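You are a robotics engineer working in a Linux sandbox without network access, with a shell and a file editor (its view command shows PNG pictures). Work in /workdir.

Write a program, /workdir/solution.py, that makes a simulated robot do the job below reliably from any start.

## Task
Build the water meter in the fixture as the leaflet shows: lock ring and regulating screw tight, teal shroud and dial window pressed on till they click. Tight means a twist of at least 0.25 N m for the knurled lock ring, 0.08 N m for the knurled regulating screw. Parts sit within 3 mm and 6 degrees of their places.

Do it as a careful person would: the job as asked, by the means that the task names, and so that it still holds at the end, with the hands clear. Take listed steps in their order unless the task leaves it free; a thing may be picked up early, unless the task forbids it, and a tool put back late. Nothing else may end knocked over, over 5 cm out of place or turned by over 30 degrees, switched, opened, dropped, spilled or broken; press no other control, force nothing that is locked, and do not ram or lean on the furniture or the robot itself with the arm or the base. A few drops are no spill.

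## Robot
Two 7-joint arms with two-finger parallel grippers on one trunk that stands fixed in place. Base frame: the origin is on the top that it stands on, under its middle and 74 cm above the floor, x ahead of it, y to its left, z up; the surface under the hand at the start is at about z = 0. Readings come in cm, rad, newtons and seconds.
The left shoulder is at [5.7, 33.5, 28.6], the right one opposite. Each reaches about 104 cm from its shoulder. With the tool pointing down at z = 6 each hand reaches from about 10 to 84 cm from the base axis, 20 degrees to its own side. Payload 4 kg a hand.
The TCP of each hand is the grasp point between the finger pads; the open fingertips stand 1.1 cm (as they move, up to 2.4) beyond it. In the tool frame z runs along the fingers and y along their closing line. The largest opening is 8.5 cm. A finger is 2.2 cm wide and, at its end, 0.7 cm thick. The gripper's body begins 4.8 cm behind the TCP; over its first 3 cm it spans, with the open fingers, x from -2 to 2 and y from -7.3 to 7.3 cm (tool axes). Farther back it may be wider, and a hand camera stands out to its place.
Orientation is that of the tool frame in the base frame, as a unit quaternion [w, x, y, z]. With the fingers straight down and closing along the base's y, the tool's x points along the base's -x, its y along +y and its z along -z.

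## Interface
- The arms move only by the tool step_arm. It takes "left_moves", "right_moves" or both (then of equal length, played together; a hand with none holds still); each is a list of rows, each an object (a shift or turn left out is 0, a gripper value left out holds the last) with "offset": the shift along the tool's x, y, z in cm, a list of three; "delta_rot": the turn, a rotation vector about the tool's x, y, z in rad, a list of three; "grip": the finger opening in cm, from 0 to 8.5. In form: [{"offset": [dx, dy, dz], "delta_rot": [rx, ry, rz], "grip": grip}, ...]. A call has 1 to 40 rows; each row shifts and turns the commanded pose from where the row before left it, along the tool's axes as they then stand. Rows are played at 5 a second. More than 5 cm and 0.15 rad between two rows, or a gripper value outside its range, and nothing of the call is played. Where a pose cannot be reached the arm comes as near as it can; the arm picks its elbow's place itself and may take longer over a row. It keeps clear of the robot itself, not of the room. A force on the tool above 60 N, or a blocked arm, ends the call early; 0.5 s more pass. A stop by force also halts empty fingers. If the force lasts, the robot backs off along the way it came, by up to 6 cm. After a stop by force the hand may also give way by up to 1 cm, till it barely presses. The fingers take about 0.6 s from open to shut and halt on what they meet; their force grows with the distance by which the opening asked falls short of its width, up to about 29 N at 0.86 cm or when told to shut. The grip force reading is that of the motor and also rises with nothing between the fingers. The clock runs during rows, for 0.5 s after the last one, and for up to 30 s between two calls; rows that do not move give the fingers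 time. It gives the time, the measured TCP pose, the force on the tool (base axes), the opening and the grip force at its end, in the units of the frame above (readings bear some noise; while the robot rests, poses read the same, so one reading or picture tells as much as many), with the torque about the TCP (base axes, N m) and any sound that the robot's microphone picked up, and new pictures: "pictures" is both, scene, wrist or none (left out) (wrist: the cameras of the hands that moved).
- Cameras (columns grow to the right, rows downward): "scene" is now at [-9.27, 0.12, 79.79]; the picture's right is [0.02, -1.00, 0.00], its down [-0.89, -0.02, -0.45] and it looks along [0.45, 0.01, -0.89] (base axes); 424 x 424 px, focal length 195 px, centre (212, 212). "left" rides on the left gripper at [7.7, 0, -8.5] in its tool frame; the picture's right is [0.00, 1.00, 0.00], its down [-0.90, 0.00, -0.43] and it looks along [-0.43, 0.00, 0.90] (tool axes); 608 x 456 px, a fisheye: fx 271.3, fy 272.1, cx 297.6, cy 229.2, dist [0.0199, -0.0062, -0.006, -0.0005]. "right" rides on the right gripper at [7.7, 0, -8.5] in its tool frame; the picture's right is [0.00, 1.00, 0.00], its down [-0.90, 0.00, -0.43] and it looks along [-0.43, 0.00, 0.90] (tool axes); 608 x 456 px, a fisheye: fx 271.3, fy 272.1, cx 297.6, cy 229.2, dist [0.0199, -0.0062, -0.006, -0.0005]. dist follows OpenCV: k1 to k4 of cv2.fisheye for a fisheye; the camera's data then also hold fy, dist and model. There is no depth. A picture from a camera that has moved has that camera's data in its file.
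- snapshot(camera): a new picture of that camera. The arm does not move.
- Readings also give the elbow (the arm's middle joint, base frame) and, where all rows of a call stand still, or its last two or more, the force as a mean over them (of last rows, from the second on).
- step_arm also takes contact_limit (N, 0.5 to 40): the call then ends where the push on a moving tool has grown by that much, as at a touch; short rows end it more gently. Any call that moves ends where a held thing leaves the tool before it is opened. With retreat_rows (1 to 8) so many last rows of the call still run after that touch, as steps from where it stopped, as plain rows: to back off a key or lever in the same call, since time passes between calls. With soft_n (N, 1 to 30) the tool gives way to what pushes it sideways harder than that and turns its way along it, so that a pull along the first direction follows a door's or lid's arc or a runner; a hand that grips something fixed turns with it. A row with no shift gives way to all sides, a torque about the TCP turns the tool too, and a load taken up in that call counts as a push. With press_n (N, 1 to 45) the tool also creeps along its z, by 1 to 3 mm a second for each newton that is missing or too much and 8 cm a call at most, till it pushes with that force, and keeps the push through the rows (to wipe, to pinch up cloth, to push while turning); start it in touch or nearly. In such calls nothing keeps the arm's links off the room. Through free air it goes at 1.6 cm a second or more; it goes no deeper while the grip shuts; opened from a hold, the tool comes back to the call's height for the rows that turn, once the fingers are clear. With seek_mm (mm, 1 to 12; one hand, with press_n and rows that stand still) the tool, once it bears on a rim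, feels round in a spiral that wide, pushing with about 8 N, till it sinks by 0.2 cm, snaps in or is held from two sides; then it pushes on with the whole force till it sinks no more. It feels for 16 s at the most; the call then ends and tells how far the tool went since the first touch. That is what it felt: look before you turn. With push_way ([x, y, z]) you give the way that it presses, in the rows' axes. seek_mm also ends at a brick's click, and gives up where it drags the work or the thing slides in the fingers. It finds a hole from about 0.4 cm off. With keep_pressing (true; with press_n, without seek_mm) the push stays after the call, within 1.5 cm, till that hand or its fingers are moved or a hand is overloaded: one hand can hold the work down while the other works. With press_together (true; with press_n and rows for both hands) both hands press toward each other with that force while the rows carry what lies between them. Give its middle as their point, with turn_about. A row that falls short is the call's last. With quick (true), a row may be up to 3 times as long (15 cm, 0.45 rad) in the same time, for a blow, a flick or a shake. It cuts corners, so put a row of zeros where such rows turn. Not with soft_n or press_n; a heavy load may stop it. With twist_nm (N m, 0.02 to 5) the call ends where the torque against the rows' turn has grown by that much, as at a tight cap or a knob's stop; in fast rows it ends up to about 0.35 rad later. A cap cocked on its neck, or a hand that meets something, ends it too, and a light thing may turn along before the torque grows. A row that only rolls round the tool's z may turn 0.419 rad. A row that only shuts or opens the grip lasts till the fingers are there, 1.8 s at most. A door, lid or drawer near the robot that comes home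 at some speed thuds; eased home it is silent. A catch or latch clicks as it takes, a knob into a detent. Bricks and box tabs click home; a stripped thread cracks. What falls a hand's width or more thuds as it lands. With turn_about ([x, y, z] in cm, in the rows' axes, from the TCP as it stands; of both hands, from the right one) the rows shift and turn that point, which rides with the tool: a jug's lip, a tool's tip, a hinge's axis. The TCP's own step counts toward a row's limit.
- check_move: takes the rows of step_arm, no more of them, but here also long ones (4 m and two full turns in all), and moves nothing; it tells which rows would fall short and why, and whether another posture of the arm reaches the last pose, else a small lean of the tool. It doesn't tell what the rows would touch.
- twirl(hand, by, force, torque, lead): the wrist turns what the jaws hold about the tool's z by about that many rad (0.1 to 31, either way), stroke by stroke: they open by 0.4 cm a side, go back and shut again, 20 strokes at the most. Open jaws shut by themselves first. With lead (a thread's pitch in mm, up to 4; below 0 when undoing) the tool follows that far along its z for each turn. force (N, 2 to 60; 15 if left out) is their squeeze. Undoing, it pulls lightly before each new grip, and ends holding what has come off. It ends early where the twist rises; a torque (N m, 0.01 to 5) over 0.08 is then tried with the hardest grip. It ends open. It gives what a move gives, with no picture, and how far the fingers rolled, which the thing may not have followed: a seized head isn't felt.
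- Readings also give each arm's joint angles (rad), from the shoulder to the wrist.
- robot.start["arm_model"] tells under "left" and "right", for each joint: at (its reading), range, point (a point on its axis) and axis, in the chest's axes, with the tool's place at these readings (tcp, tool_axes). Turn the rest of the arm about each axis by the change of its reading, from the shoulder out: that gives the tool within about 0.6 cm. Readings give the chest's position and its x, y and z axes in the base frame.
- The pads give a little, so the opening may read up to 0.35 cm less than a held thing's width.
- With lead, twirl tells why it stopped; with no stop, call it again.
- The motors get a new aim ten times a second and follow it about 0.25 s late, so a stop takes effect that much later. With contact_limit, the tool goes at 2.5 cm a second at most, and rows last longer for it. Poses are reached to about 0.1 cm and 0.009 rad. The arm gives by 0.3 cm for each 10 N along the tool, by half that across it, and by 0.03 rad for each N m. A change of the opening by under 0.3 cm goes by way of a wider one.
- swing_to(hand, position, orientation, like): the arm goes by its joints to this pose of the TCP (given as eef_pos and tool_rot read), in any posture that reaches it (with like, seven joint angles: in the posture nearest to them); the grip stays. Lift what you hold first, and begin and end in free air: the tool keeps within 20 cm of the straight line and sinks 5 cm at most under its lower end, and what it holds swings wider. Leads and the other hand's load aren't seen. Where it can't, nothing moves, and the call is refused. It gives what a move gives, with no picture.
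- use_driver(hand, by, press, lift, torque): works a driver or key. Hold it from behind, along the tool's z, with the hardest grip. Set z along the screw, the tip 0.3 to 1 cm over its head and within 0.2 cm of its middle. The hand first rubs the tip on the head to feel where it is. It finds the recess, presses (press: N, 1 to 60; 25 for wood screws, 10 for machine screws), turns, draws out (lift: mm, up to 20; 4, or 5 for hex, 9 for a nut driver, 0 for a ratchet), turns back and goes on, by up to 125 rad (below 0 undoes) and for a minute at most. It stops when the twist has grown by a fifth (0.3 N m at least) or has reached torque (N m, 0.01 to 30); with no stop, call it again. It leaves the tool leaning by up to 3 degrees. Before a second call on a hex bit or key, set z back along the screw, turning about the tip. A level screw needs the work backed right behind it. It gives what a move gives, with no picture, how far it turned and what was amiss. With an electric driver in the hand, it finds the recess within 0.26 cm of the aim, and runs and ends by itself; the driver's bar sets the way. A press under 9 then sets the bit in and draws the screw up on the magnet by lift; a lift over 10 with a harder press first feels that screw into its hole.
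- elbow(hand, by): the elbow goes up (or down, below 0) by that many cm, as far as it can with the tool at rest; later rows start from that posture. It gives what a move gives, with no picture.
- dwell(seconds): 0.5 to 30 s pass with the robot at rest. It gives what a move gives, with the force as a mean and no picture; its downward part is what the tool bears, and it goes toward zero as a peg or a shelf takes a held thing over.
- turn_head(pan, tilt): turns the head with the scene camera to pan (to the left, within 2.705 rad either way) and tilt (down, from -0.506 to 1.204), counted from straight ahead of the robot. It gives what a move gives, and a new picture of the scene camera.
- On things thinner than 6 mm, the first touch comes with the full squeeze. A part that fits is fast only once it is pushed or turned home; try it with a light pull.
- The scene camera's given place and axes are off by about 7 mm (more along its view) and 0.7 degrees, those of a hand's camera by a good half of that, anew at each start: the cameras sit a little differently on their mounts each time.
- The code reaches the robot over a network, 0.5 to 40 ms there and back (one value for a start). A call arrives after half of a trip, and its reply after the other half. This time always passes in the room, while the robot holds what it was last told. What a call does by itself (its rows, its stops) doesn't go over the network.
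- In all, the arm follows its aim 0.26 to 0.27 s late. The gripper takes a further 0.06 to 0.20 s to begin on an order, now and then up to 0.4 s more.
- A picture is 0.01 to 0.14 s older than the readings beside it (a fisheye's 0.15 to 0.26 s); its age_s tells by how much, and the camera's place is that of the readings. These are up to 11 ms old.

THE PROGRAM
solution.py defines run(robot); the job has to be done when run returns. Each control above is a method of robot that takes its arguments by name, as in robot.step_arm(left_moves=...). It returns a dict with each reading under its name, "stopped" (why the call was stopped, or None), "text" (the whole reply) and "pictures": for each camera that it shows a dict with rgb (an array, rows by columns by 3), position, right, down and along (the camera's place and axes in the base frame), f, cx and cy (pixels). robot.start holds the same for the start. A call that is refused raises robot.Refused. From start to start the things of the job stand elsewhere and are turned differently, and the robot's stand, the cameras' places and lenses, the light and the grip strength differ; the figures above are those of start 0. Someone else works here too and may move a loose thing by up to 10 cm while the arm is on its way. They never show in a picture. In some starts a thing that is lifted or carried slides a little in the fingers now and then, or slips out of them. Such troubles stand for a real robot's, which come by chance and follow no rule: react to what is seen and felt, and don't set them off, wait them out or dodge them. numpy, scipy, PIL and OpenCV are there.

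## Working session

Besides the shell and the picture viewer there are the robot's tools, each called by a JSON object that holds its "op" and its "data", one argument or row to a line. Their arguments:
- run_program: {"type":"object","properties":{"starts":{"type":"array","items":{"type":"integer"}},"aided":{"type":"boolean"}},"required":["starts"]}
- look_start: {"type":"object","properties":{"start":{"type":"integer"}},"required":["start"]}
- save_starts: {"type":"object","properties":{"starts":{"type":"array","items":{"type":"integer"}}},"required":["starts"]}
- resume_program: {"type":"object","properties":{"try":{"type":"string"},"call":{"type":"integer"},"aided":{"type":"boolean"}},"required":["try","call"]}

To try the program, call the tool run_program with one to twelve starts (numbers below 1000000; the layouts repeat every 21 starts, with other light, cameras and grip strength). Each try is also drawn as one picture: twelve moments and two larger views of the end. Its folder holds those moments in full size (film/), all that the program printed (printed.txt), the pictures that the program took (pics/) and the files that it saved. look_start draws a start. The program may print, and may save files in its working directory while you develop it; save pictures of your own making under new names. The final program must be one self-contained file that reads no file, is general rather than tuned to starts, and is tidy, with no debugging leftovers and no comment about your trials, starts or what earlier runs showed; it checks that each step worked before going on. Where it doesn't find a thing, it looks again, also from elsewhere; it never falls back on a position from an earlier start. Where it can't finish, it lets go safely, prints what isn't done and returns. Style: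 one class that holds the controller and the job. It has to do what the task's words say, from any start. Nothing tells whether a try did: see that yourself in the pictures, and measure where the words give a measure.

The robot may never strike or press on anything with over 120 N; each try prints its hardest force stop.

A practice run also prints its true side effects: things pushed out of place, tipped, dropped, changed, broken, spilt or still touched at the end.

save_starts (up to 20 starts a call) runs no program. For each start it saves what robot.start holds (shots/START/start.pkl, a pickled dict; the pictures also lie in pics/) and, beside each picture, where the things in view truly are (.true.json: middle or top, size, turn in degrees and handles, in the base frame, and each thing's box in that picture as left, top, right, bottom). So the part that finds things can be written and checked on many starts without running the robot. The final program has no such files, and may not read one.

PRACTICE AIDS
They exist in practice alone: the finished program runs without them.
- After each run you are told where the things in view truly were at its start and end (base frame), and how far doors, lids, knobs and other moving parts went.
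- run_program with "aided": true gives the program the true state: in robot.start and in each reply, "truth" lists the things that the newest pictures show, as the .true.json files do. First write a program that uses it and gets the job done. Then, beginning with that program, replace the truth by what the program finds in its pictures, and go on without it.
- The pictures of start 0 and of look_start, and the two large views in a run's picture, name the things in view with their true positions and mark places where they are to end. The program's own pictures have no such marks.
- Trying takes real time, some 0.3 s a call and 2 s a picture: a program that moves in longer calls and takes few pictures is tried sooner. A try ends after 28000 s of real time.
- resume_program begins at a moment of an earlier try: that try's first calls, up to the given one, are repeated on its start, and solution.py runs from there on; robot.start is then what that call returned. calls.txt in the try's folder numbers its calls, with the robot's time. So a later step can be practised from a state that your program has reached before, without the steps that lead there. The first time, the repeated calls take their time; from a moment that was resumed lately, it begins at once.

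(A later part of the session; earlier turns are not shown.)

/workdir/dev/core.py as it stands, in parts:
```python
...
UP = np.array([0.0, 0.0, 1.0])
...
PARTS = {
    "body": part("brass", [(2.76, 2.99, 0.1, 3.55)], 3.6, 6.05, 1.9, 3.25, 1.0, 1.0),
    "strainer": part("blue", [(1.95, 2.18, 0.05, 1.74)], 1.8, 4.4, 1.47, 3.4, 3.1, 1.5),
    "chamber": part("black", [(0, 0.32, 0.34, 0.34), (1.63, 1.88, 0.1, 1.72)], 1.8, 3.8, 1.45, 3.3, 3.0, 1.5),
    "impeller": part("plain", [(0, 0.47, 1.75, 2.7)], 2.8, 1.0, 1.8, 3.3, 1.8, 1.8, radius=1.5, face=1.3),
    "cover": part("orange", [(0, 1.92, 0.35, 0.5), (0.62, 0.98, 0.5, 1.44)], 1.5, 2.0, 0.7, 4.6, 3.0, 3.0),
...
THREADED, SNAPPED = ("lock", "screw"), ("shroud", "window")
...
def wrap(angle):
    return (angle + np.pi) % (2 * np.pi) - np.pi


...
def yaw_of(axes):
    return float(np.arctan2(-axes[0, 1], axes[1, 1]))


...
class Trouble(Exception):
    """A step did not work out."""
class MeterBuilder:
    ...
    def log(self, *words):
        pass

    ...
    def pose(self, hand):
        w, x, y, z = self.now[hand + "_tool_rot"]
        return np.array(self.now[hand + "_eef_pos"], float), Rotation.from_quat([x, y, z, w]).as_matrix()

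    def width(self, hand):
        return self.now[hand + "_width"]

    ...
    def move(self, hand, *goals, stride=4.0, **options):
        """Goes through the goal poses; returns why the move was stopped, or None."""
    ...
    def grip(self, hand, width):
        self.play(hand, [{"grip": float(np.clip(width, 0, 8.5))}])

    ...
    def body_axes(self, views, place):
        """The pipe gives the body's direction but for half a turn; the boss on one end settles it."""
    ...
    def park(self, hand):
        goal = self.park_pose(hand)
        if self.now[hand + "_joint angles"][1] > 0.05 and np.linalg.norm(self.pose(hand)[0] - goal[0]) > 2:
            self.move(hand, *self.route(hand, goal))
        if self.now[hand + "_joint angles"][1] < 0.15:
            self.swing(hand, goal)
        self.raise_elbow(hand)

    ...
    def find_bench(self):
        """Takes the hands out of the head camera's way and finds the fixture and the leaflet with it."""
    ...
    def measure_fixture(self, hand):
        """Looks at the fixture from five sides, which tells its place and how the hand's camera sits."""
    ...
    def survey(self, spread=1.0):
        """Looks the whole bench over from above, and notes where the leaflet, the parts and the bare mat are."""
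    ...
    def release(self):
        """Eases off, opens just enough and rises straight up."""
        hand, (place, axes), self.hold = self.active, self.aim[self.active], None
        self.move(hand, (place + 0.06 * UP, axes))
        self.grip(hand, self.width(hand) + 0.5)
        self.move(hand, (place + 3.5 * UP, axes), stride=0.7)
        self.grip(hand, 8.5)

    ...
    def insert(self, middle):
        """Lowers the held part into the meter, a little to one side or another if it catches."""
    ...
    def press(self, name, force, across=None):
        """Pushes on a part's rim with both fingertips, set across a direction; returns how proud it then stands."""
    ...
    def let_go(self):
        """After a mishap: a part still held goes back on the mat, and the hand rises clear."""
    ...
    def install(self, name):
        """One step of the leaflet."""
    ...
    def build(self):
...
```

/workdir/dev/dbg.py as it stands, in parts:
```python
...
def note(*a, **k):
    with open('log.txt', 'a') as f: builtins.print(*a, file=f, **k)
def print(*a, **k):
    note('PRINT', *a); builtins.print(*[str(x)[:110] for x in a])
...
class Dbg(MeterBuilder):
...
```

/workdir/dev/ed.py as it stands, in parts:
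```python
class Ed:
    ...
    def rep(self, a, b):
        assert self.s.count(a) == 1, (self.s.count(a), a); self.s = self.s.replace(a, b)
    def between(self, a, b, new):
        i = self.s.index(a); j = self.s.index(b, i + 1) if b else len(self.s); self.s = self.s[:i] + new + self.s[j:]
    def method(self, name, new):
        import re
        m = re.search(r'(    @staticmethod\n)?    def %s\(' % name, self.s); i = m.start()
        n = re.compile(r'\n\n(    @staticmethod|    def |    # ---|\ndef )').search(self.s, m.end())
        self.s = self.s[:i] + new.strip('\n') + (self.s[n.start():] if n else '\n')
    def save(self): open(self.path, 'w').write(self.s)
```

```bash
cd /workdir; cat dev/dbg.py dev/full.py dev/x1.py dev/ed.py dev/show.sh dev/off.py dev/mosaic.py dev/ov.py; cat layouts.txt | head -60
```

```text
import pickle, glob, builtins, traceback
np.set_printoptions(precision=2, suppress=True, linewidth=220)
KEY = dict(body='meter body', strainer='strainer', chamber='measuring chamber', impeller='impeller', cover='chamber cover', seal='seal ring', plate='sealing plate', shield='shield ring', lock='lock ring', register='register', shroud='shroud', window='window', screw='screw', leaflet='leaflet')
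def note(*a, **k):
    with open('log.txt', 'a') as f: builtins.print(*a, file=f, **k)
def print(*a, **k):
    note('PRINT', *a); builtins.print(*[str(x)[:110] for x in a])
class Proxy:
    def __init__(self, robot): self._r = robot; self.calls = 0; self.truth = {}; self.start = robot.start; self.Refused = robot.Refused; self.absorb(robot.start)
    def absorb(self, r):
        for t in r.get('truth') or []:
            for k, v in KEY.items():
                if v in t['name']: self.truth[k] = t
    def __getattr__(self, name):
        f = getattr(self._r, name)
        def call(**k):
            self.calls += 1; r = f(**k); self.absorb(r)
            extra = [l for l in r['text'].split('\n') if l and 'joints allow' not in l and not l.startswith(('time', 'left_', 'right_', 'chest', 'head', 'stopped', 'every row', 'stops so far', 'hardest', 'fingers rolled', 'strokes'))]
            if extra and name != 'snapshot': note('   >>', self.calls, name, extra)
            return r
        return call
class Dbg(MeterBuilder):
    count = 0
    def __init__(self, robot):
        super().__init__(Proxy(robot))
    @property
    def truth(self): return self.robot.truth
    def log(self, *words):
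        note(f"[{self.now['time']:.0f} #{self.robot.calls}]", *[(round(float(w), 3) if isinstance(w, (float, np.floating)) else w[:70] if isinstance(w, str) and w.startswith('stopped') else w) for w in words])
    tag = ''
    def look(self, camera):
        import sys
        v = super().look(camera); self.count += 1
        f = sys._getframe(1); why = f.f_code.co_name
        if why == 'look_from_two_sides': why = f.f_back.f_code.co_name
        d = dict(vars(v)); d['rgb'] = cv2.imencode('.jpg', d['rgb'].astype(np.uint8), [cv2.IMWRITE_JPEG_QUALITY, 98, cv2.IMWRITE_JPEG_SAMPLING_FACTOR, cv2.IMWRITE_JPEG_SAMPLING_FACTOR_444])[1]
        state = {k: v for k, v in vars(self).items() if k not in ('robot', 'now', 'bench')}
        pickle.dump(dict(view=d, mount=self.mount, truth=dict(self.truth), fixture=self.fixture, leaflet=self.leaflet, state=state), open(f'v{self.count:03d}_{self.tag}_{why}.pkl', 'wb'))
        return v
    def install(self, name):
        self.tag = name; self.checkpoint(name)
        super().install(name)
        t = self.truth.get(name)
        if t: note('TRUTH', name, np.array(t['centre'][:2]) - self.fixture[0][:2], t['foot_top_z'], t['tilt'], t['yaw'])
    def checkpoint(self, tag):
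        d = {k: v for k, v in vars(self).items() if k not in ('robot', 'now')}
        if self.bench is not None and getattr(Dbg, 'saved', None) is not self.bench:
            Dbg.saved = self.bench; pickle.dump(Record(pitch=self.bench.pitch, points=self.bench.points.astype(np.float32), mat=self.bench.mat.astype(np.float16), seen=self.bench.seen.astype(np.uint8)), open('bench.pkl', 'wb'))
        d['bench'] = None
        pickle.dump((d, self.robot.calls, self.robot.truth, {k: v for k, v in self.robot.start.items() if k != 'pictures'}), open(f'state_{tag}.pkl', 'wb'))
        note('CHECKPOINT', tag, self.robot.calls)
    def restore(self, run, tag):
        d, self.robot.calls, self.robot.truth, self.robot.start = pickle.load(open(glob.glob(f'/workdir/runs/{run}*/state_{tag}.pkl')[0], 'rb'))
        vars(self).update(d); self.bench = pickle.load(open(glob.glob(f'/workdir/runs/{run}*/bench.pkl')[0], 'rb'))
    def restore_view(self, run, number, calls):
        self.restore(run, 'body'); d = pickle.load(open(glob.glob(f'/workdir/runs/{run}*/v{number:03d}_*.pkl')[0], 'rb'))
        vars(self).update(d['state']); self.robot.truth = d['truth']; self.robot.calls = calls; self.aim = {h: self.pose(h) for h in HANDS}
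    def tell(self, *names):
        self.robot.snapshot(camera=self.active)
        for name in names:
            t = self.truth[name]; print('TRUTH', name, np.array(t['centre'][:2]) - self.fixture[0][:2], t['foot_top_z'], t['tilt'], t['yaw'])
def run(robot):
    b = Dbg(robot)
    try: b.build()
    except Exception as e:
        note(traceback.format_exc()); print('FAILED', repr(e))
    print('built', len(b.built), 'time', b.now['time'])
def run(robot):
    b = Dbg(robot); b.restore_view('026', 50, 272); hand = b.active; b.tell('seal', 'body')
    c = np.array([27.46, 5.06, 0]); R = pointing_down(-np.pi / 2)
    for opening in (3.5,):
        b.grip(hand, opening); z = tip_reach(opening)
        b.travel(hand, (c + (z + 5.2) * UP, R)); b.trim(hand, (c + (z + 5.2) * UP, R))
        for limit in (2, 4, 8):
            b.move(hand, (c + (z + 3.6) * UP, R), stride=0.08, contact_limit=limit)
            print('tips', b.pose(hand)[0] - c - z * UP, b.now[hand + '_force'], b.now['stopped']); b.tell('seal')
            b.go(hand, (c + (z + 5.2) * UP, R), stride=0.3); b.tell('seal')
class Ed:
    def __init__(self, path='/workdir/dev/core.py'): self.path = path; self.s = open(path).read()
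    def rep(self, a, b):
        assert self.s.count(a) == 1, (self.s.count(a), a); self.s = self.s.replace(a, b)
    def between(self, a, b, new):
        i = self.s.index(a); j = self.s.index(b, i + 1) if b else len(self.s); self.s = self.s[:i] + new + self.s[j:]
    def method(self, name, new):
        import re
        m = re.search(r'(    @staticmethod\n)?    def %s\(' % name, self.s); i = m.start()
        n = re.compile(r'\n\n(    @staticmethod|    def |    # ---|\ndef )').search(self.s, m.end())
        self.s = self.s[:i] + new.strip('\n') + (self.s[n.start():] if n else '\n')
    def save(self): open(self.path, 'w').write(self.s)
# usage: show.sh run-prefix [grep pattern] [width]
for R in /workdir/runs/$1*; do echo "=== $(basename $R)"; grep -v " move \| trim \|stock" $R/log.txt | grep -E "${2:-.}" | sed 's/  */ /g; s/\[ /[/g; s/ \]/]/g' | cut -c1-${3:-170}; done
import sys, pickle, glob, numpy as np, cv2
sys.path.insert(0, '/workdir/dev')
from core import *
np.set_printoptions(precision=3, suppress=True, linewidth=200)
def load(run, *pats):
    out = []
    for p in pats:
        for f in sorted(glob.glob(f'/workdir/runs/{run}*/v*{p}*.pkl')):
            d = pickle.load(open(f, 'rb')); v = Record(**d['view']); v.rgb = (v.rgb if v.rgb.ndim == 3 else cv2.imdecode(v.rgb, 1)).astype(np.float32); v.state = d.get("state"); v.truth = d['truth']; v.file = f; v.mount = d['mount']; out.append(v)
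    return out
def builder(view):
    b = MeterBuilder.__new__(MeterBuilder); b.mount = view.mount; vars(b).update(view.state or {}); return b
def rectify(b, v, origin, A, w, h, res):
    u, w_ = np.meshgrid((np.arange(int(w*res))+.5)/res - w/2, (np.arange(int(h*res))+.5)/res - h/2)
    P = origin + u[..., None]*A[:, 0] - w_[..., None]*A[:, 1]
    uv = b.project(v, P).astype(np.float32)
    return np.clip(cv2.remap(v.rgb, uv[..., 0], uv[..., 1], cv2.INTER_CUBIC), 0, 255).astype(np.uint8)
def grid(ims, n, out):
    ims = list(ims)
    while len(ims) % n: ims.append(np.zeros_like(ims[0]))
    cv2.imwrite(out, np.vstack([np.hstack(ims[i:i+n]) for i in range(0, len(ims), n)])[..., ::-1])
def zoom(b, v, centre, half, size=480, points=None):
    c = b.project(v, centre); k = size / 2 / half
    M = np.array([[k, 0, size / 2 - k * c[0]], [0, k, size / 2 - k * c[1]]])
    im = np.clip(cv2.warpAffine(v.rgb, M, (size, size), flags=cv2.INTER_CUBIC), 0, 255).astype(np.uint8)
    if points is not None:
        for q in b.project(v, points): cv2.circle(im, tuple(np.round((M @ [*q, 1]) * 4).astype(int)), 5, (255, 0, 255), -1, cv2.LINE_AA, 2)
    cv2.putText(im, v.file.split('/')[-1][:-4], (5, 20), 0, .6, (255, 255, 0), 2)
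    return im
import sys, pickle, glob, numpy as np, cv2
# usage: mosaic.py out run pattern1 pattern2 ... ; crops around the tool axis
out, run = sys.argv[1], sys.argv[2]
fs = []
for p in sys.argv[3:]:
    fs += sorted(glob.glob(f'/workdir/runs/{run}*/v*{p}*.pkl'))
ims = []
for f in fs:
    d = pickle.load(open(f, 'rb')); im = d['view']['rgb'].copy(); im = im if im.ndim == 3 else cv2.imdecode(im, 1)
    if im.shape[1] == 608: im = cv2.resize(im[130:370, 160:440], None, fx=2, fy=2, interpolation=cv2.INTER_CUBIC)
    else: im = cv2.resize(im, (560, 480))
    cv2.putText(im, f.split('/')[-1][:-4], (5, 20), 0, .6, (255, 255, 0), 2); ims.append(im)
n = 3 if len(ims) > 4 else 2
while len(ims) % n: ims.append(np.zeros_like(ims[0]))
cv2.imwrite(out, np.vstack([np.hstack(ims[i:i+n]) for i in range(0, len(ims), n)])[..., ::-1])
import sys; sys.path.insert(0,'/workdir/dev')
from off import *
def overlay(b, v, name, pose, around=(), half=62, size=520, reach=1.5):
    c = pose[0] + PARTS[name].height * pose[1][:, 2] * .8
    im = zoom(b, v, c, half, size); im = (255*(im/255.)**0.8).astype(np.uint8)
    cc = b.project(v, c); k = size / 2 / half
    edges = lambda eye: b.round_edges(PARTS[name].rings, eye, around)
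    P, _ = edges((b.eye(v)[0] - pose[0]) @ pose[1]); W = P @ pose[1].T + pose[0]; W = W[b.in_sight(v, W)]
    m = b.match_edges(v, edges, pose, reach); e = b.misfit(v, m, pose) if len(m.points) else []
    def dot(q, col): cv2.circle(im, tuple(np.round(((q - cc) * k + size / 2) * 4).astype(int)), 6, col, -1, cv2.LINE_AA, 2)
    for q in b.project(v, W): dot(q, (255, 0, 0))
    for q, x in zip(b.project(v, m.points @ pose[1].T + pose[0]), e):
        if abs(x) < .8: dot(q, (0, 255, 0))
    return im
def around(b, name):
    part = PARTS[name]
    return [(i, o, l + PARTS[e].seat - part.seat, h + PARTS[e].seat - part.seat) for e in b.built for i, o, l, h in PARTS[e].rings]
== 0 [47.51, 26.36, 34.8] [48.56, -24.44, 30.32] [0.0, -0.01, 28.57] [0.017, 1.1] [0.0, 0.0, 1.0, 0.001] [0.001, 0.0, 1.0, 0.0]
    brass meter body [22.0, 31.8, 1.8] [17.0, 6.1, 3.6] -113.0 [0.0, 3.6]
    blue strainer ring [35.0, 18.9, 0.9] [4.4, 4.4, 1.8] -53.0 [0.0, 1.8]
    black measuring chamber [34.9, 26.6, 0.9] [3.8, 3.8, 1.8] -83.0 [0.0, 1.8]
    white impeller [35.3, 34.0, 1.4] [3.0, 2.7, 2.8] -101.0 [0.0, 2.8]
    orange chamber cover [42.7, 17.8, 0.7] [3.8, 3.8, 1.4] -93.0 [0.0, 1.5]
    red seal ring [41.9, 33.7, 1.0] [5.2, 5.2, 0.3] -99.0 [0.8, 1.1]
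    brass sealing plate [19.2, -11.2, 0.7] [5.2, 5.2, 1.3] -78.0 [0.0, 1.3]
    steel shield ring [22.2, -22.2, 0.5] [4.1, 4.1, 1.0] -79.0 [0.0, 1.0]
    dial register [37.7, -4.0, 1.6] [5.1, 5.1, 3.2] -96.0 [0.0, 3.2]
    knurled lock ring [33.4, -31.2, 1.1] [6.0, 6.0, 2.1] -78.0 [0.0, 2.1]
    teal shroud [30.9, -12.1, 1.4] [6.0, 6.0, 2.8] -93.0 [0.0, 2.8]
    white dial window [49.2, -12.0, 0.7] [5.8, 5.8, 1.3] -64.0 [0.0, 1.3]
    knurled regulating screw [42.0, -24.0, 1.8] [1.7, 1.7, 1.7] -90.0 [0.9, 2.6]
    leaflet [57.7, 18.2, 13.3] [42.0, 19.3, 26.5] -91.0 [0.0, 26.5]
== 1 [49.08, 23.36, 30.84] [43.04, -16.2, 29.01] [0.0, -0.01, 28.58] [0.093, 1.201] [0.0, -0.001, 1.0, 0.0] [0.0, 0.0, 1.0, 0.0]
    brass meter body [19.3, 30.9, 1.8] [17.0, 6.1, 3.6] -68.0 [0.0, 3.6]
    blue strainer ring [36.6, 19.6, 0.9] [4.4, 4.4, 1.8] -113.0 [0.0, 1.8]
    black measuring chamber [30.0, 26.1, 0.9] [3.8, 3.8, 1.8] -100.0 [0.0, 1.8]
    white impeller [35.9, 28.3, 1.4] [3.0, 2.7, 2.8] -100.0 [0.0, 2.8]
    orange chamber cover [43.5, 24.1, 0.7] [3.8, 3.8, 1.4] -66.0 [0.0, 1.5]
    red seal ring [42.5, 34.5, 1.0] [5.2, 5.2, 0.3] -111.0 [0.8, 1.1]
    brass sealing plate [25.2, -11.9, 0.7] [5.2, 5.2, 1.3] -68.0 [0.0, 1.3]
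    steel shield ring [16.4, -20.5, 0.5] [4.1, 4.1, 1.0] -81.0 [0.0, 1.0]
    dial register [37.2, -4.1, 1.6] [5.1, 5.1, 3.2] -116.0 [0.0, 3.2]
    knurled lock ring [30.4, -32.3, 1.1] [6.0, 6.0, 2.1] -57.0 [0.0, 2.1]
    teal shroud [25.1, -21.0, 1.4] [6.0, 6.0, 2.8] -81.0 [0.0, 2.8]
    white dial window [43.1, -16.5, 0.7] [5.8, 5.8, 1.3] -90.0 [0.0, 1.3]
    knurled regulating screw [42.0, -24.0, 1.8] [1.7, 1.7, 1.7] -90.0 [0.9, 2.6]
    leaflet [58.5, -3.3, 13.3] [42.0, 19.3, 26.5] -93.0 [0.0, 26.5]
== 2 [44.34, 12.18, 27.71] [47.22, -26.92, 24.67] [-0.0, -0.0, 28.59] [-0.072, 1.201] [0.0, 0.0, 1.0, 0.0] [0.0, 0.0, 1.0, 0.0]
    brass meter body [19.3, 25.0, 1.8] [17.0, 6.1, 3.6] -103.0 [0.0, 3.6]
    blue strainer ring [28.3, 14.6, 0.9] [4.4, 4.4, 1.8] -87.0 [0.0, 1.8]
    black measuring chamber [29.7, 22.1, 0.9] [3.8, 3.8, 1.8] -94.0 [0.0, 1.8]
    white impeller [28.8, 30.9, 1.4] [3.0, 2.7, 2.8] -69.0 [0.0, 2.8]
    orange chamber cover [35.1, 10.7, 0.7] [3.8, 3.8, 1.4] -76.0 [0.0, 1.5]
    red seal ring [38.8, 28.9, 0.8] [5.2, 5.2, 0.3] -90.0 [0.0, 1.7]
    brass sealing plate [12.6, -11.6, 0.7] [5.2, 5.2, 1.3] -115.0 [0.0, 1.3]
    steel shield ring [19.6, -21.7, 0.5] [4.1, 4.1, 1.0] -82.0 [0.0, 1.0]
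    dial register [34.1, -6.6, 1.6] [5.1, 5.1, 3.2] -126.0 [0.0, 3.2]
    knurled lock ring [8.1, -20.9, 1.1] [6.0, 6.0, 2.1] -97.0 [0.0, 2.1]
    teal shroud [25.2, -29.2, 1.4] [6.0, 6.0, 2.8] -94.0 [0.0, 2.8]
    white dial window [28.4, -16.1, 0.7] [5.8, 5.8, 1.3] -63.0 [0.0, 1.3]
    knurled regulating screw [37.0, -29.0, 1.8] [1.7, 1.7, 1.7] -90.0 [0.9, 2.6]
    leaflet [52.0, 2.9, 13.3] [42.0, 19.3, 26.5] -90.0 [0.0, 26.5]
== 3 [43.22, 15.66, 30.67] [44.13, -12.9, 30.18] [0.0, 0.02, 28.56] [0.126, 1.157] [0.0, -0.001, 1.0, 0.0] [0.0, 0.0, 1.0, 0.0]
    brass meter body [21.9, 27.8, 1.8] [17.0, 6.1, 3.6] -58.0 [0.0, 3.6]
    blue strainer ring [45.4, 8.3, 0.9] [4.4, 4.4, 1.8] -74.0 [0.0, 1.8]
    black measuring chamber [33.5, 26.8, 0.9] [3.8, 3.8, 1.8] -95.0 [0.0, 1.8]
    white impeller [45.6, 27.7, 1.4] [3.0, 2.7, 2.8] -111.0 [0.0, 2.8]
    orange chamber cover [43.8, 19.4, 0.7] [3.8, 3.8, 1.4] -67.0 [0.0, 1.5]
    red seal ring [41.3, 38.0, 0.6] [5.2, 5.2, 0.3] -86.0 [-0.2, 1.4]
    brass sealing plate [15.1, -1.9, 0.7] [5.2, 5.2, 1.3] -99.0 [0.0, 1.3]
    steel shield ring [16.0, -19.4, 0.5] [4.1, 4.1, 1.0] -83.0 [0.0, 1.0]
    dial register [36.6, -5.1, 1.6] [5.1, 5.1, 3.2] -93.0 [0.0, 3.2]
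    knurled lock ring [25.2, -31.5, 1.1] [6.0, 6.0, 2.1] -54.0 [0.0, 2.1]
    teal shroud [31.9, -19.7, 1.4] [6.0, 6.0, 2.8] -51.0 [0.0, 2.8]
    white dial window [44.4, -5.8, 0.7] [5.8, 5.8, 1.3] -103.0 [0.0, 1.3]
    knurled regulating screw [42.0, -24.0, 1.8] [1.7, 1.7, 1.7] -90.0 [0.9, 2.6]
    leaflet [61.1, 1.3, 13.3] [42.0, 19.3, 26.5] -93.0 [0.0, 26.5]
```

```bash
cd /workdir; bash dev/show.sh 030_start55 . 200 | tail -90; ls runs/030_start55 | head -20; cat runs/030_start55/printed.txt
```

```text
[387 #293] gripped plate 2.74 23.9 [0.01 0.01 -0.04]
[388 #295] held plate [0.02 0.04 2.88] 0.613 [0.05 -0. 0.]
[393 #299] hold plate 0.152 0.582 0.613 2.74
[399 #302] lowered plate [0.05 0. -0.15] [0.0, -0.1, 0.2] 2.74
[411 #314] host body [-0.05 -0.03 1.] 0.552
[411 #314] inspect plate [0.05 0.1 -0.06] 0.297 0.674 or [0.04 0. 0.23] 3.874 0.536
TRUTH plate [-0.1 0.12] [3.7, 5.0] 0 14.0
CHECKPOINT shield 314
[415 #318] spot shield 0.814 0.0 [75.86 -9.08 0.] 0.634
[426 #328] gripped shield 4.0 24.2 [0.08 -0.07 0.03]
[428 #330] held shield [-0.14 0.02 2.9] 0.65 [0.03 -0.11 0.]
[436 #334] put down shield [73.12 -14.4 0.] [73.12 -14.42 -0.03]
[443 #342] spot shield 0.797 0.0 [73.16 -14.37 0.] 0.6
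[446 #346] spot shield 0.783 0.0 [73.19 -14.37 0.] 0.615
[456 #355] gripped shield 4.05 23.4 [-0.03 0. 0.04]
[457 #357] held shield [0.06 0.03 2.83] 0.556 [0.03 -0.02 0.]
[463 #361] hold shield -0.007 0.587 0.556 4.05
[469 #364] lowered shield [0.08 0. -0.06] [-0.6, -0.1, -0.4] 4.02
[480 #376] host body [0. 0.02 1.] 0.567
[480 #376] inspect shield [-0.12 -0.13 -0.16] 0.372 0.703 or [-0.04 -0.05 0.05] 3.474 0.623
TRUTH shield [-0.1 -0.08] [4.0, 5.0] 0 28.0
CHECKPOINT lock 376
[485 #380] spot lock 0.896 0.0 [76.46 -21.21 0.] 0.618
[494 #386] gripped lock 5.9 23.6 [-0.07 -0.02 0.01]
[495 #388] held lock [-0.17 -0.02 2.99] 0.563 [-0.07 -0.01 0.]
[504 #392] put down lock [67.12 -20.4 0.] [67.18 -20.34 0.02]
[511 #400] spot lock 0.913 0.0 [67.24 -20.4 0.] 0.595
[522 #410] gripped lock 5.96 24.2 [-0.04 0.06 -0.01]
[523 #412] held lock [0.03 0.07 2.89] 0.593 [0.02 0.02 0.]
[528 #416] hold lock 0.01 0.533 0.593 5.96
[532 #418] lowered lock [0.02 -0.01 0.] [0.3, 0.3, -2.6] 5.96
[582 #420] twirl lock 0 [-0.04 -0.05 -0.18] going
[622 #421] twirl lock 1 [-0.02 -0.01 -0.25] the twist at the wrist rose to the torque asked for
[637 #431] host lock [0.02 0.01 4.] 0.589
[637 #431] inspect lock [-0.08 -0.03 -0.11] 0.379 0.685 or [-0.04 -0.06 -0.05] 1.048 0.635
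TRUTH lock [0. 0.02] [4.0, 6.1] 0 -23.0
CHECKPOINT register 431
[643 #435] spot register 0.813 0.0 [66.5 -1.85 0.] 0.588
[650 #440] gripped register 5.04 23.8 [-0.03 0.04 0.15]
[651 #442] held register [-0.1 0.01 4.03] 0.438 [-0.06 -0.06 0.]
[656 #446] hold register 0.121 0.432 0.438 5.04
[663 #451] lowered register [0.06 0.02 0.49] [0.1, -0.6, -0.1] 5.04
[666 #454] hold register 0.001 0.455 0.438 5.04
[671 #457] lowered register [-0.07 0.08 -0.15] [-0.7, 0.1, 0.8] 5.04
[683 #469] host lock [-0.04 -0.02 4.] 0.455
[683 #469] inspect register [-0.04 -0.01 -0.21] 0.394 0.789 or [0.03 0.02 -0.03] 2.211 0.531
TRUTH register [-0.1 0.02] [5.2, 8.4] 0 -1.0
CHECKPOINT shroud 469
[688 #473] spot shroud 0.764 0.0 [66.35 -10.6 0.] 0.589
[696 #478] gripped shroud 5.84 23.8 [-0. 0.03 -0.02]
[696 #480] held shroud [-0.02 0.08 3.08] 0.519 [0.04 -0.03 0.]
[702 #484] hold shroud 0.053 0.636 0.519 5.84
 >> 489 step_arm ['heard: snap']
[712 #489] lowered shroud [0.11 0.03 -0.18] [0.2, 1.0, -0.1] 5.84
[730 #499] pressed shroud 0.022 ['snap']
[737 #507] host shroud [-0.09 -0. 6.1] 0.622
[737 #507] inspect shroud [-0. -0.02 -0.12] 0.517 0.729 or [0. -0.03 -0.09] 0.629 0.687
TRUTH shroud [-0.1 0.02] [6.1, 8.9] 0 20.0
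CHECKPOINT window 507
[743 #511] spot window 0.88 0.0 [58.63 4.5 0.] 0.845
[750 #515] gripped window 5.82 23.6 [0.03 -0.03 0.04]
[751 #517] held window [0.05 0.02 2.43] 0.665 [0.08 0. 0.]
[756 #521] hold window 0.025 0.695 0.665 5.82
 >> 526 step_arm ['heard: snap, pop']
[762 #526] lowered window [-0.05 0.03 -0.11] [-0.9, -0.3, 0.1] 5.82
[779 #535] pressed window -0.014 ['snap', 'pop']
Traceback (most recent call last):
 File "solution.py", line 1309, in run
 try: b.build()
 ~~~~~~~^^
 File "solution.py", line 1242, in build
 self.install(name)
 ~~~~~~~~~~~~^^^^^^
 File "solution.py", line 1287, in install
 super().install(name)
 ~~~~~~~~~~~~~~~^^^^^^
 File "solution.py", line 1232, in install
 self.click_on(name)
 ~~~~~~~~~~~~~^^^^^^
 File "solution.py", line 1131, in click_on
 if self.press(name, force) < 0.2 and self.heard[-1:] in (["snap"], ["click"]):
 ~~~~~~~~~~^^^^^^^^^^^^^
 File "solution.py", line 1123, in press
 self.go(hand, above, stride=0.4)
 ~~~~~~~^^^^^^^^^^^^^^^^^^^^^^^^^
 File "solution.py", line 718, in go
 raise Trouble(f"the {hand} hand did not get where it should ({stopped or 'out of reach'})")
<run_path>.Trouble: the right hand did not get where it should (out of reach)
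PRINT FAILED Trouble('the right hand did not get where it should (out of reach)')
PRINT built 11 time 790.8
bench.pkl
calls.txt
film
film.png
log.txt
pics
printed.txt
solution.py
state_body.pkl
state_chamber.pkl
state_cover.pkl
state_impeller.pkl
state_lock.pkl
state_plate.pkl
state_register.pkl
state_seal.pkl
state_shield.pkl
state_shroud.pkl
state_strainer.pkl
state_window.pkl
the fingers did not get the impeller
FAILED Trouble('the right hand did not get where it should (out of reach)')
built 11 time 790.8
```

```bash
cd /workdir; bash dev/show.sh 029 . 200 | tail -70; tail -30 runs/030_start55/calls.txt
```

```text
=== 029_start21
[16 #7] bench 0.772 [28.25 4.75 0.] -1.536 [0.21883684396743774, 0.7470340728759766] [48.98 18.22 0.] -1.571
[40 #24] calibrated right [-0.09 -0.06 0.05] [-0.15 0.31 0.24] [27.5 5.04 -0.12 -1.57 0.29] 0.207
[40 #24] fixture right [27.38 5.12 0.] [27.5 5.04 -0.12] 1.005
[69 #41] calibrated left [-0.17 0.11 0.14] [0.04 0.05 0.] [27.51 5.02 -0.05 -1.57 0.12] 0.186
[69 #41] fixture left [27.37 4.92 0.] [27.51 5.02 -0.05] 0.995
[107 #66] leaflet 0.744 [-0.88 0.38 0.]
[107 #66] boss ends [0.73, 0.32]
[107 #66] rail 0.363 [41.99 34.07 0.]
CHECKPOINT body 66
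[124 #70] boss ends [0.72, 0.33]
[124 #70] spot body 0.656 0.0 [22.05 31.82 0.] 0.476
[134 #78] gripped body 6.07 42.5 [-0.01 -0.02 0.09]
[135 #80] held body [-0.01 -0.02 3.88] 0.475 [-0.03 -0.04 0.]
PRINT the right hand did not get where it should (stopped in row 10 (right hand): the held thing left the tool; the commanded pose is now the measured one)
[145 #89] boss ends [0.46, 0.0]
[145 #89] spot body 0.764 0.0 [21.33 26.34 0.] 0.72
[149 #93] boss ends [0.37, 0.67]
[149 #93] spot body 0.663 0.0 [21.36 26.34 0.] 0.546
[152 #97] boss ends [0.27, 0.62]
[152 #97] spot body 0.639 0.0 [21.35 26.34 0.] 0.503
[161 #104] gripped body 6.07 42.5 [-0. 0.02 0.08]
[162 #106] held body [0.02 -0. 3.87] 0.508 [0.01 0.03 0.]
[167 #110] hold body 0.022 0.446 0.508 6.07
[178 #115] lowered body [0.05 0.03 0.] [-0.6, -0.1, -2.5] 6.07
[190 #127] host body [0.06 0.03 1.] 0.559
[190 #127] inspect body [-0.06 0.01 -0.04] 0.869 0.603 or [-0.03 -0.04 0.22] 0.581 0.534
TRUTH body [0.09 -0.02] [1.0, 4.6] 0 -90.0
CHECKPOINT strainer 127
[202 #132] spot strainer 0.795 0.0 [34.95 18.95 0.] 0.953
[211 #138] gripped strainer 4.32 42.7 [-0.02 0.02 0.02]
[212 #140] held strainer [0.03 0. 3.69] 0.73 [-0. -0.01 0.]
[216 #144] hold strainer 0.023 0.628 0.73 4.32
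[221 #146] lowered strainer [-0.03 0.04 0.03] [0.4, -0.3, 0.7] 4.32
[233 #158] host body [0.04 0.01 1.] 0.541
[233 #158] inspect strainer [0.01 0.08 -0.04] 0.317 0.691 or [0.04 0.05 0.48] 3.255 0.62
TRUTH strainer [0.09 0.08] [1.5, 3.3] 0 -70.0
CHECKPOINT chamber 158
[238 #162] spot chamber 0.598 0.0 [34.9 26.63 0.] 0.756
[250 #172] gripped chamber 3.72 41.8 [-0.05 0.09 0.07]
[251 #174] held chamber [0.07 -0.01 3.8] 0.734 [0.01 0.05 0.]
PRINT the left hand did not get where it should (stopped in row 11 (left hand): the held thing left the tool; the commanded pose is now the measured one)
[271 #184] not spotted chamber 0
[302 #209] leaflet 0.713 [-0.12 -0.38 0.]
[302 #209] rail 0.364 [41.97 34.05 0.]
[358 #234] leaflet 0.734 [0.12 -0.12 0.]
[358 #234] rail 0.395 [41.9 34.04 0.]
[399 #259] leaflet 0.713 [0.12 0.12 0.]
[399 #259] rail 0.402 [41.98 33.97 0.]
Traceback (most recent call last):
 File "solution.py", line 1309, in run
 try: b.build()
 ~~~~~~~^^
 File "solution.py", line 1242, in build
 self.install(name)
 ~~~~~~~~~~~~^^^^^^
 File "solution.py", line 1287, in install
 super().install(name)
 ~~~~~~~~~~~~~~~^^^^^^
 File "solution.py", line 1225, in install
 self.bring(name)
 ~~~~~~~~~~^^^^^^
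 File "solution.py", line 1208, in bring
 self.seek(name, last)
 ~~~~~~~~~^^^^^^^^^^^^
 File "solution.py", line 946, in seek
 raise Trouble(f"the {name} was not found")
<run_path>.Trouble: the chamber was not found
PRINT FAILED Trouble('the chamber was not found')
PRINT built 2 time 399.1
511 743.0 s snapshot
512 744.1 s step_arm
513 746.4 s step_arm
514 747.9 s step_arm
515 749.6 s step_arm
516 750.6 s dwell
517 750.6 s snapshot
518 752.0 s step_arm
519 754.5 s step_arm
520 755.5 s dwell
521 755.5 s snapshot
522 756.9 s step_arm
523 757.6 s step_arm
524 758.4 s step_arm
525 759.1 s step_arm
526 761.7 s step_arm
527 762.5 s step_arm
528 763.6 s step_arm
529 765.1 s step_arm
530 766.2 s step_arm
531 767.4 s step_arm
532 768.7 s step_arm
533 775.9 s step_arm
534 777.6 s step_arm
535 778.7 s step_arm
536 779.9 s step_arm
537 781.2 s step_arm
538 781.9 s step_arm
539 789.0 s step_arm
540 790.8 s step_arm
```

```bash
cd /workdir; cp dev/core.py dev/core_v2.py; cat > /tmp/e.py <<'EOF'
import sys; sys.path.insert(0,'/workdir/dev')
from ed import Ed
e = Ed()
e.method('call', '''
    def call(self, control, **arguments):
        """Gives the robot an order, keeps its readings and what it heard, and returns why it stopped."""
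        try:
            self.now = getattr(self.robot, control)(**arguments)
        except self.robot.Refused as refusal:
            raise Trouble(f"the robot refused an order ({refusal})") from refusal
        self.heard += re.findall(r"snap|click|pop", " ".join(re.findall(r"heard:.*", self.now["text"])))
        return self.now["stopped"]
''')
e.method('go', '''
    def go(self, hand, *goals, stride=4.0):
        """A move through free air; it has to arrive."""
        for way in (goals, goals[-1:]):
            stopped = self.move(hand, *way, stride=stride)
            miss = np.linalg.norm(self.pose(hand)[0] - goals[-1][0])
            if not stopped and miss < 0.6:
                return
            if stopped or miss > 2:
                break
        raise Trouble(f"the {hand} hand did not get where it should ({stopped or 'out of reach'})")
''')
e.method('click_on', '''
    def click_on(self, name):
        """Presses till the catch has been heard to take, and has not popped loose again since the last press began."""
        for force in (10, 10, 15, 22):
            before = len(self.heard)
            if self.press(name, force) < 0.2 and {"snap", "click"} & set(self.heard) and "pop" not in self.heard[before:]:
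                return
        raise Trouble(f"the {name} did not click on")
''')
e.rep('''        self.move(hand, (place + 0.06 * UP, axes))
        self.grip(hand, self.width(hand) + 0.5)''', '''        self.move(hand, (place + ease * UP, axes))
        self.grip(hand, self.width(hand) + 0.5)''')
e.rep('''    def release(self):
        """Eases off, opens just enough and rises straight up."""
''', '''    def release(self):
        """Eases off, opens just enough and rises straight up."""
        ease = 0 if self.hold.name in SNAPPED else 0.06
''')
e.between('    def build(self):', None, '''    def build(self):
        self.find_bench()
        for hand in ("right", "left"):
            self.measure_fixture(hand)
        self.meter = self.fixture[0]
        self.survey()
        for name in PARTS:
            self.install(name)
            self.built.append(name)
        if "pop" in self.heard:
            self.click_on("window")

    def work(self):
        """Does the job, or as much of it as can be done, and takes the hands clear."""
        try:
            self.build()
            print("The meter is built.")
        except Trouble as trouble:
            print(f"Stopped: {trouble}. Not built in: {', '.join(name for name in PARTS if name not in self.built) or 'none'}.")
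        try:
            if self.active:
                self.let_go()
                self.park(self.active)
        except Trouble as trouble:
            print(f"While withdrawing: {trouble}.")
''')
e.rep('''            self.log("host", host, middle - self.fixture[0], share)
''', '''            self.log("host", host, middle - self.fixture[0], share)
            if name == "body":
                self.log("body yaw", np.degrees(wrap(yaw_of(self.body_axes(views, middle)) - yaw_of(self.fixture[1]))))
''')
e.save()
EOF
python /tmp/e.py; cat > dev/full.py <<'EOF'
def run(robot):
    import time
    b = Dbg(robot); t0 = time.time()
    try: b.work()
    except Exception as e:
        note(traceback.format_exc()); print('FAILED', repr(e))
    print('built', len(b.built), 'time', b.now['time'], 'real', round(time.time() - t0), 'cpu', round(time.process_time()))
EOF
cat dev/core.py dev/dbg.py dev/full.py > solution.py; python -c "import ast;ast.parse(open('solution.py').read())"; df -h /workdir | tail -1; du -sh runs
```

```text
/dev/vda        252G  2.4G   79G   3% /
909M	runs
```

{"op": "run_program", "data": {
  "starts": [44,60,51,47],
  "aided": true
}}

```text
start 44: the program ran to its end; ended at 1169 s after 666 calls; force stops 0; side effects: none; picture: runs/031_start44/film.png
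truly, at the start (base frame, cm): brass meter body middle [19.3, 25.0, 1.8], turned -103.0 degrees; blue strainer ring middle [28.3, 14.7, 0.9], turned -87.0 degrees; black measuring chamber middle [29.7, 22.1, 0.9], turned -94.0 degrees; white impeller middle [28.8, 30.9, 1.4], turned -69.0 degrees; orange chamber cover middle [35.1, 10.7, 0.7], turned -76.0 degrees; red seal ring middle [38.8, 28.9, 0.8], turned -90.0 degrees; brass sealing plate middle [12.7, -11.6, 0.7], turned -115.0 degrees; steel shield ring middle [19.6, -21.7, 0.5], turned -82.0 degrees; dial register middle [34.1, -6.6, 1.6], turned -126.0 degrees; knurled lock ring middle [8.1, -20.9, 1.1], turned -97.0 degrees; teal shroud middle [25.2, -29.1, 1.4], turned -94.0 degrees; white dial window middle [28.4, -16.1, 0.7], turned -63.0 degrees; knurled regulating screw middle [37.0, -29.0, 1.8], turned -90.0 degrees; leaflet middle [52.0, 2.9, 13.3], turned -90.0 degrees
truly, at the end (base frame, cm): brass meter body middle [22.5, 0.0, 2.8], turned -90.0 degrees; dial register middle [22.5, 0.0, 6.8], turned -90.0 degrees; knurled lock ring middle [22.5, 0.0, 5.0], turned 130.0 degrees; teal shroud middle [22.5, 0.1, 7.5], turned -83.0 degrees; white dial window middle [22.5, 0.1, 9.2], turned -33.0 degrees; knurled regulating screw middle [22.4, 6.1, 4.6], turned 113.0 degrees
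The meter is built.
built 13 time 1168.9 real 979 cpu 33

start 60: the program ran to its end; ended at 1117 s after 620 calls; force stops 0; side effects: none; picture: runs/031_start60/film.png
truly, at the start (base frame, cm): brass meter body middle [14.5, 18.0, 1.8], turned -61.0 degrees; blue strainer ring middle [38.4, -2.6, 0.9], turned -112.0 degrees; black measuring chamber middle [33.9, 17.9, 0.9], turned -107.0 degrees; white impeller middle [29.1, 24.1, 1.4], turned -125.0 degrees; orange chamber cover middle [42.4, 15.4, 0.7], turned -95.0 degrees; red seal ring middle [42.1, 25.6, 1.0], turned -83.0 degrees; brass sealing plate middle [11.3, -13.7, 0.7], turned -74.0 degrees; steel shield ring middle [26.0, -20.4, 0.5], turned -66.0 degrees; dial register middle [36.7, -16.1, 1.6], turned -110.0 degrees; knurled lock ring middle [16.8, -37.7, 1.1], turned -109.0 degrees; teal shroud middle [36.6, -24.7, 1.4], turned -91.0 degrees; white dial window middle [47.6, -21.9, 0.7], turned -103.0 degrees; knurled regulating screw middle [42.0, -34.0, 1.8], turned -90.0 degrees; leaflet middle [57.4, 4.6, 13.3], turned -91.0 degrees
truly, at the end (base frame, cm): brass meter body middle [27.6, -4.9, 2.8], turned -90.0 degrees; brass sealing plate middle [27.5, -4.9, 4.3], turned -44.0 degrees; steel shield ring middle [27.5, -4.9, 4.5], turned -46.0 degrees; dial register middle [27.5, -4.8, 6.8], turned -91.0 degrees; knurled lock ring middle [27.6, -4.9, 5.0], turned -44.0 degrees; teal shroud middle [27.6, -4.9, 7.5], turned -52.0 degrees; white dial window middle [27.6, -4.9, 9.2], turned -124.0 degrees; knurled regulating screw middle [27.5, 1.2, 4.6], turned 113.0 degrees
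the right hand did not get where it should (stopped in row 7 (right hand): the held thing left the tool; the c
The meter is built.
built 13 time 1117.1 real 915 cpu 33

start 51: the program ran to its end; ended at 563 s after 398 calls; force stops 0; side effects: none; picture: runs/031_start51/film.png
truly, at the start (base frame, cm): brass meter body middle [12.0, 14.0, 1.8], turned -121.0 degrees; blue strainer ring middle [34.5, 15.6, 0.9], turned -78.0 degrees; black measuring chamber middle [29.6, 23.1, 0.9], turned -104.0 degrees; white impeller middle [26.9, 33.2, 1.4], turned -122.0 degrees; orange chamber cover middle [30.1, 8.9, 0.7], turned -76.0 degrees; red seal ring middle [36.1, 30.8, 1.0], turned -76.0 degrees; brass sealing plate middle [11.6, -14.5, 0.7], turned -84.0 degrees; steel shield ring middle [20.5, -22.5, 0.5], turned -87.0 degrees; dial register middle [34.3, -5.3, 1.6], turned -112.0 degrees; knurled lock ring middle [21.8, -37.5, 1.1], turned -112.0 degrees; teal shroud middle [30.8, -25.4, 1.4], turned -101.0 degrees; white dial window middle [35.9, -16.6, 0.7], turned -107.0 degrees; knurled regulating screw middle [37.0, -29.0, 1.8], turned -90.0 degrees; leaflet middle [53.9, 0.0, 13.3], turned -82.0 degrees
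truly, at the end (base frame, cm): brass meter body middle [22.4, 0.0, 2.8], turned -90.0 degrees; blue strainer ring middle [22.5, 0.0, 2.4], turned -110.0 degrees; black measuring chamber middle [22.5, 0.0, 2.4], turned -134.0 degrees; white impeller middle [22.4, 0.1, 3.2], turned -131.0 degrees; orange chamber cover middle [22.5, 0.0, 3.7], turned -125.0 degrees; red seal ring middle [22.5, 0.0, 3.6], turned -116.0 degrees; brass sealing plate middle [11.6, -14.5, 0.7], turned -84.0 degrees; steel shield ring middle [20.5, -22.5, 0.5], turned -87.0 degrees; dial register middle [34.3, -5.3, 1.6], turned -112.0 degrees; knurled lock ring middle [21.8, -37.5, 1.1], turned -112.0 degrees; teal shroud middle [30.8, -25.4, 1.4], turned -101.0 degrees; white dial window middle [35.9, -16.6, 0.7], turned -107.0 degrees; knurled regulating screw middle [37.0, -29.0, 1.8], turned -90.0 degrees
the seal does not go in
Stopped: the seal does not sit right. Not built in: seal, plate, shield, lock, register, shroud, window, screw
built 5 time 563.5 real 411 cpu 26

start 47: the program ran to its end; ended at 443 s after 286 calls; force stops 0; side effects: none; picture: runs/031_start47/film.png
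truly, at the start (base frame, cm): brass meter body middle [10.3, 10.4, 1.8], turned -84.0 degrees; blue strainer ring middle [33.6, 7.3, 0.9], turned -65.0 degrees; black measuring chamber middle [18.6, 10.0, 0.9], turned -117.0 degrees; white impeller middle [23.0, 30.5, 1.4], turned -52.0 degrees; orange chamber cover middle [27.7, 17.8, 0.7], turned -85.0 degrees; red seal ring middle [37.8, 28.8, 0.6], turned -103.0 degrees; brass sealing plate middle [7.4, -8.2, 0.7], turned -78.0 degrees; steel shield ring middle [13.2, -24.6, 0.5], turned -59.0 degrees; dial register middle [22.6, -19.4, 1.6], turned -100.0 degrees; knurled lock ring middle [26.7, -40.3, 1.1], turned -100.0 degrees; teal shroud middle [32.5, -25.2, 1.4], turned -91.0 degrees; white dial window middle [32.9, -14.5, 0.7], turned -118.0 degrees; knurled regulating screw middle [37.0, -34.0, 1.8], turned -90.0 degrees; leaflet middle [55.9, 0.0, 13.3], turned -87.0 degrees
truly, at the end (base frame, cm): brass meter body middle [22.5, -5.0, 2.8], turned -90.0 degrees; blue strainer ring middle [22.6, -5.0, 2.4], turned -83.0 degrees; black measuring chamber middle [22.6, -5.1, 2.4], turned -129.0 degrees; white impeller middle [22.7, -4.7, 3.7], turned -68.0 degrees; orange chamber cover middle [27.7, 17.8, 0.7], turned -85.0 degrees; red seal ring middle [37.8, 28.8, 0.6], turned -103.0 degrees; brass sealing plate middle [7.4, -8.2, 0.7], turned -78.0 degrees; steel shield ring middle [13.2, -24.6, 0.5], turned -59.0 degrees; dial register middle [22.6, -19.4, 1.6], turned -100.0 degrees; knurled lock ring middle [26.7, -40.3, 1.1], turned -100.0 degrees; teal shroud middle [32.5, -25.2, 1.4], turned -91.0 degrees; white dial window middle [32.9, -14.5, 0.7], turned -118.0 degrees; knurled regulating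 screw middle [37.0, -34.0, 1.8], turned -90.0 degrees
the right hand did not get where it should (stopped in row 5 (right hand): the held thing left the tool; the c
Stopped: the impeller does not sit right. Not built in: impeller, cover, seal, plate, shield, lock, register, 
built 3 time 443.2 real 312 cpu 25
```

```bash
cd /workdir; bash dev/show.sh 031_start47 . 190 | tail -42; bash dev/show.sh 031_start51 . 190 | tail -48
```

```text
[203 #127] spot strainer 0.785 0.0 [33.57 7.3 0.] 0.966
[214 #136] gripped strainer 4.3 30.9 [0.04 -0.03 -0.01]
[215 #138] held strainer [-0.05 0.01 3.66] 0.761 [0.01 0.02 0.]
[220 #142] hold strainer 0.013 0.64 0.761 4.3
[227 #147] lowered strainer [-0.15 0.05 0.03] [0.1, -0.6, 0.0] 4.3
[239 #159] host body [0.03 0.01 1.] 0.727
[239 #159] inspect strainer [-0.03 -0.05 -0.07] 0.404 0.768 or [0.04 -0. 0.5] 7.987 0.622
TRUTH strainer [-0.02 -0.02] [1.5, 3.3] 0 -84.0
CHECKPOINT chamber 159
[244 #163] spot chamber 0.664 0.0 [18.54 9.94 0.] 0.836
[252 #167] gripped chamber 3.77 30.5 [0.02 -0.04 0.12]
[253 #169] held chamber [-0.03 -0. 3.85] 0.75 [0.01 -0.02 0.]
[258 #173] hold chamber 0.001 0.711 0.75 3.77
[262 #175] lowered chamber [-0.06 -0.09 0.02] [0.3, -0.3, 0.3] 0.02
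[275 #187] host body [0. -0. 1.] 0.724
[275 #187] inspect chamber [0.12 -0.1 -0.05] 0.158 0.774 or [0.08 -0.1 0.13] 4.792 0.537
TRUTH chamber [0.08 -0.12] [1.5, 3.3] 0 -129.0
CHECKPOINT impeller 187
[290 #192] spot impeller 0.552 0.0 [22.91 31.01 0.] 0.605
[299 #199] gripped impeller 1.0 30.5 [0.01 0.01 -0.04]
[300 #201] held impeller [-0.01 0.03 4.2] 0.5 [0.03 0.02 0.]
[307 #205] hold impeller 1.134 0.475 0.5 1.0
[314 #209] lowered impeller [0.03 -0.02 0.36] [-0.8, 0.2, 0.6] 1.0
[317 #212] hold impeller -0.047 0.525 0.5 1.0
[323 #215] lowered impeller [0.01 -0.06 0.37] [0.2, 0.9, 0.2] 1.0
[327 #218] hold impeller 0.868 0.535 0.5 1.0
[335 #223] lowered impeller [0.08 -0.03 -0.5] [0.6, 0.2, 0.2] 1.0
[348 #235] host body [0. 0.06 1.] 0.568
[348 #235] inspect impeller [0.04 0.09 0.02] 0.023 0.36 or [-0.21 -0.41 0.54] 30.913 0.651
[369 #242] pressed impeller -0.24 []
[378 #250] host body [0.02 0.07 1.] 0.608
[378 #250] inspect impeller [0.08 0.17 -0.09] 0.094 0.395 or [-0.02 -0.53 0.66] 31.943 0.671
[395 #258] pressed impeller -0.21 []
[404 #266] host body [0.02 -0. 1.] 0.585
[404 #266] inspect impeller [-0.12 -0.15 0.04] 0.073 0.395 or [0.05 -0.4 0.59] 29.845 0.686
[424 #273] pressed impeller -0.18 []
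[433 #281] host body [0.03 -0. 1.] 0.607
[433 #281] inspect impeller [0.01 -0.08 0.16] 0.117 0.384 or [0.07 -0.39 0.62] 30.435 0.718
PRINT Stopped: the impeller does not sit right. Not built in: impeller, cover, seal, plate, shield, lock, register, shroud, window, screw.
 >> 286 elbow ['right hand out of reach, approached as far as the arm can: row 1']
[443 #286] elbow right [-0.106, 0.497, 0.744, 1.129, -0.333, 1.63, 0.469] [-0.195, 0.471, 0.565, 1.127, -0.25, 1.609, 0.405]
PRINT built 3 time 443.2 real 312 cpu 25
[319 #213] spot cover 0.917 0.0 [30.06 8.85 0.] 0.593
[326 #218] gripped cover 1.88 29.0 [-0.01 -0.02 -0.]
[327 #220] held cover [-0.03 0. 3.11] 0.519 [-0.01 0.01 0.]
[332 #224] hold cover -0.003 0.613 0.519 1.88
[339 #227] lowered cover [0.07 -0. 0.02] [-0.5, 0.9, 0.0] 1.88
[351 #239] host body [-0.02 -0.05 1.] 0.699
[351 #239] inspect cover [0.06 -0.05 -0.08] 0.616 0.647 or [-0.07 0.07 0.06] 7.747 0.527
TRUTH cover [-0.01 -0.1] [3.0, 4.5] 0 -124.0
CHECKPOINT seal 239
[361 #247] spot seal 0.999 0.0 [36.09 30.8 0.7] 1.0
[361 #247] rail 0.514 [37.04 29.15 0.]
[378 #259] gripped seal 5.07 11.4 [0.03 0.02 -0.03]
[379 #261] held seal [0.02 -0.03 1.88] 0.917 [0.06 -0. 0.]
[385 #265] hold seal -0.015 1.0 0.917 5.07
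[388 #267] lowered seal [0.11 -0.07 0.2] [0.1, 0.9, -0.2] 5.07
[390 #270] hold seal -0.003 1.0 0.917 5.07
[395 #275] lowered seal [-0.05 0.07 0.21] [-0.1, -0.2, 0.0] 5.07
[397 #278] hold seal -0.018 1.0 0.917 5.07
[402 #283] lowered seal [0.15 0.01 0.23] [-0.5, 0.3, 0.5] 5.07
[404 #286] hold seal -0.013 1.0 0.917 5.07
[406 #288] lowered seal [-0.03 -0.1 0.24] [0.5, 0.4, -0.7] 5.07
[408 #291] hold seal -0.001 1.0 0.917 5.07
[412 #295] lowered seal [0.04 0.05 0.22] [-0.6, -0.6, 0.8] 5.07
[414 #298] hold seal -0.004 1.0 0.917 5.07
[418 #301] lowered seal [0.06 0.04 0.21] [0.6, 0.8, 0.5] 5.07
PRINT the seal does not go in
[426 #305] put down seal [36.63 2.12 0.] [36.65 2.08 0.22]
[441 #320] spot seal 1.0 0.0 [36.49 2.05 -0.09] 1.0
[441 #320] rail 0.181 [34.24 -6.8 0.]
[452 #330] gripped seal 5.11 14.1 [-0.08 0.01 0.]
[453 #332] held seal [-0.24 -0.1 2.2] 0.944 [-0.17 0.25 0.]
[458 #336] hold seal -0.069 0.944 0.944 5.11
[464 #341] lowered seal [0.05 -0.03 -0.12] [0.1, 0.6, 0.5] 5.11
[476 #353] host body [-0.05 -0.06 1.] 0.646
[476 #353] inspect seal [-0.04 -0.25 0.58] 19.164 1.0 or [-0.04 -0.25 0.57] 19.088 1.0
[496 #359] pressed seal 0.295 []
[504 #367] host body [-0.07 -0.05 1.] 0.688
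[504 #367] inspect seal [-0.03 -0.05 0.08] 7.714 0.75 or [-0.03 -0.06 0.09] 7.884 0.778
[520 #372] pressed seal 0.325 []
[528 #380] host body [-0.06 -0.01 1.] 0.638
[528 #380] inspect seal [-0.03 -0.06 0.08] 8.428 0.778 or [-0.04 -0.07 0.09] 9.116 0.806
[545 #385] pressed seal 0.295 []
[553 #393] host body [-0.06 0.02 1.] 0.691
[553 #393] inspect seal [-0.04 -0.06 0.09] 8.107 0.806 or [-0.05 -0.07 0.1] 8.5 0.806
PRINT Stopped: the seal does not sit right. Not built in: seal, plate, shield, lock, register, shroud, window, screw.
 >> 398 elbow ['left hand out of reach, approached as far as the arm can: row 1']
[564 #398] elbow left [-0.143, 0.482, 0.66, 1.134, -0.288, 1.614, 0.429] [-0.241, 0.457, 0.473, 1.133, -0.202, 1.595, 0.363]
PRINT built 5 time 563.5 real 411 cpu 26
```

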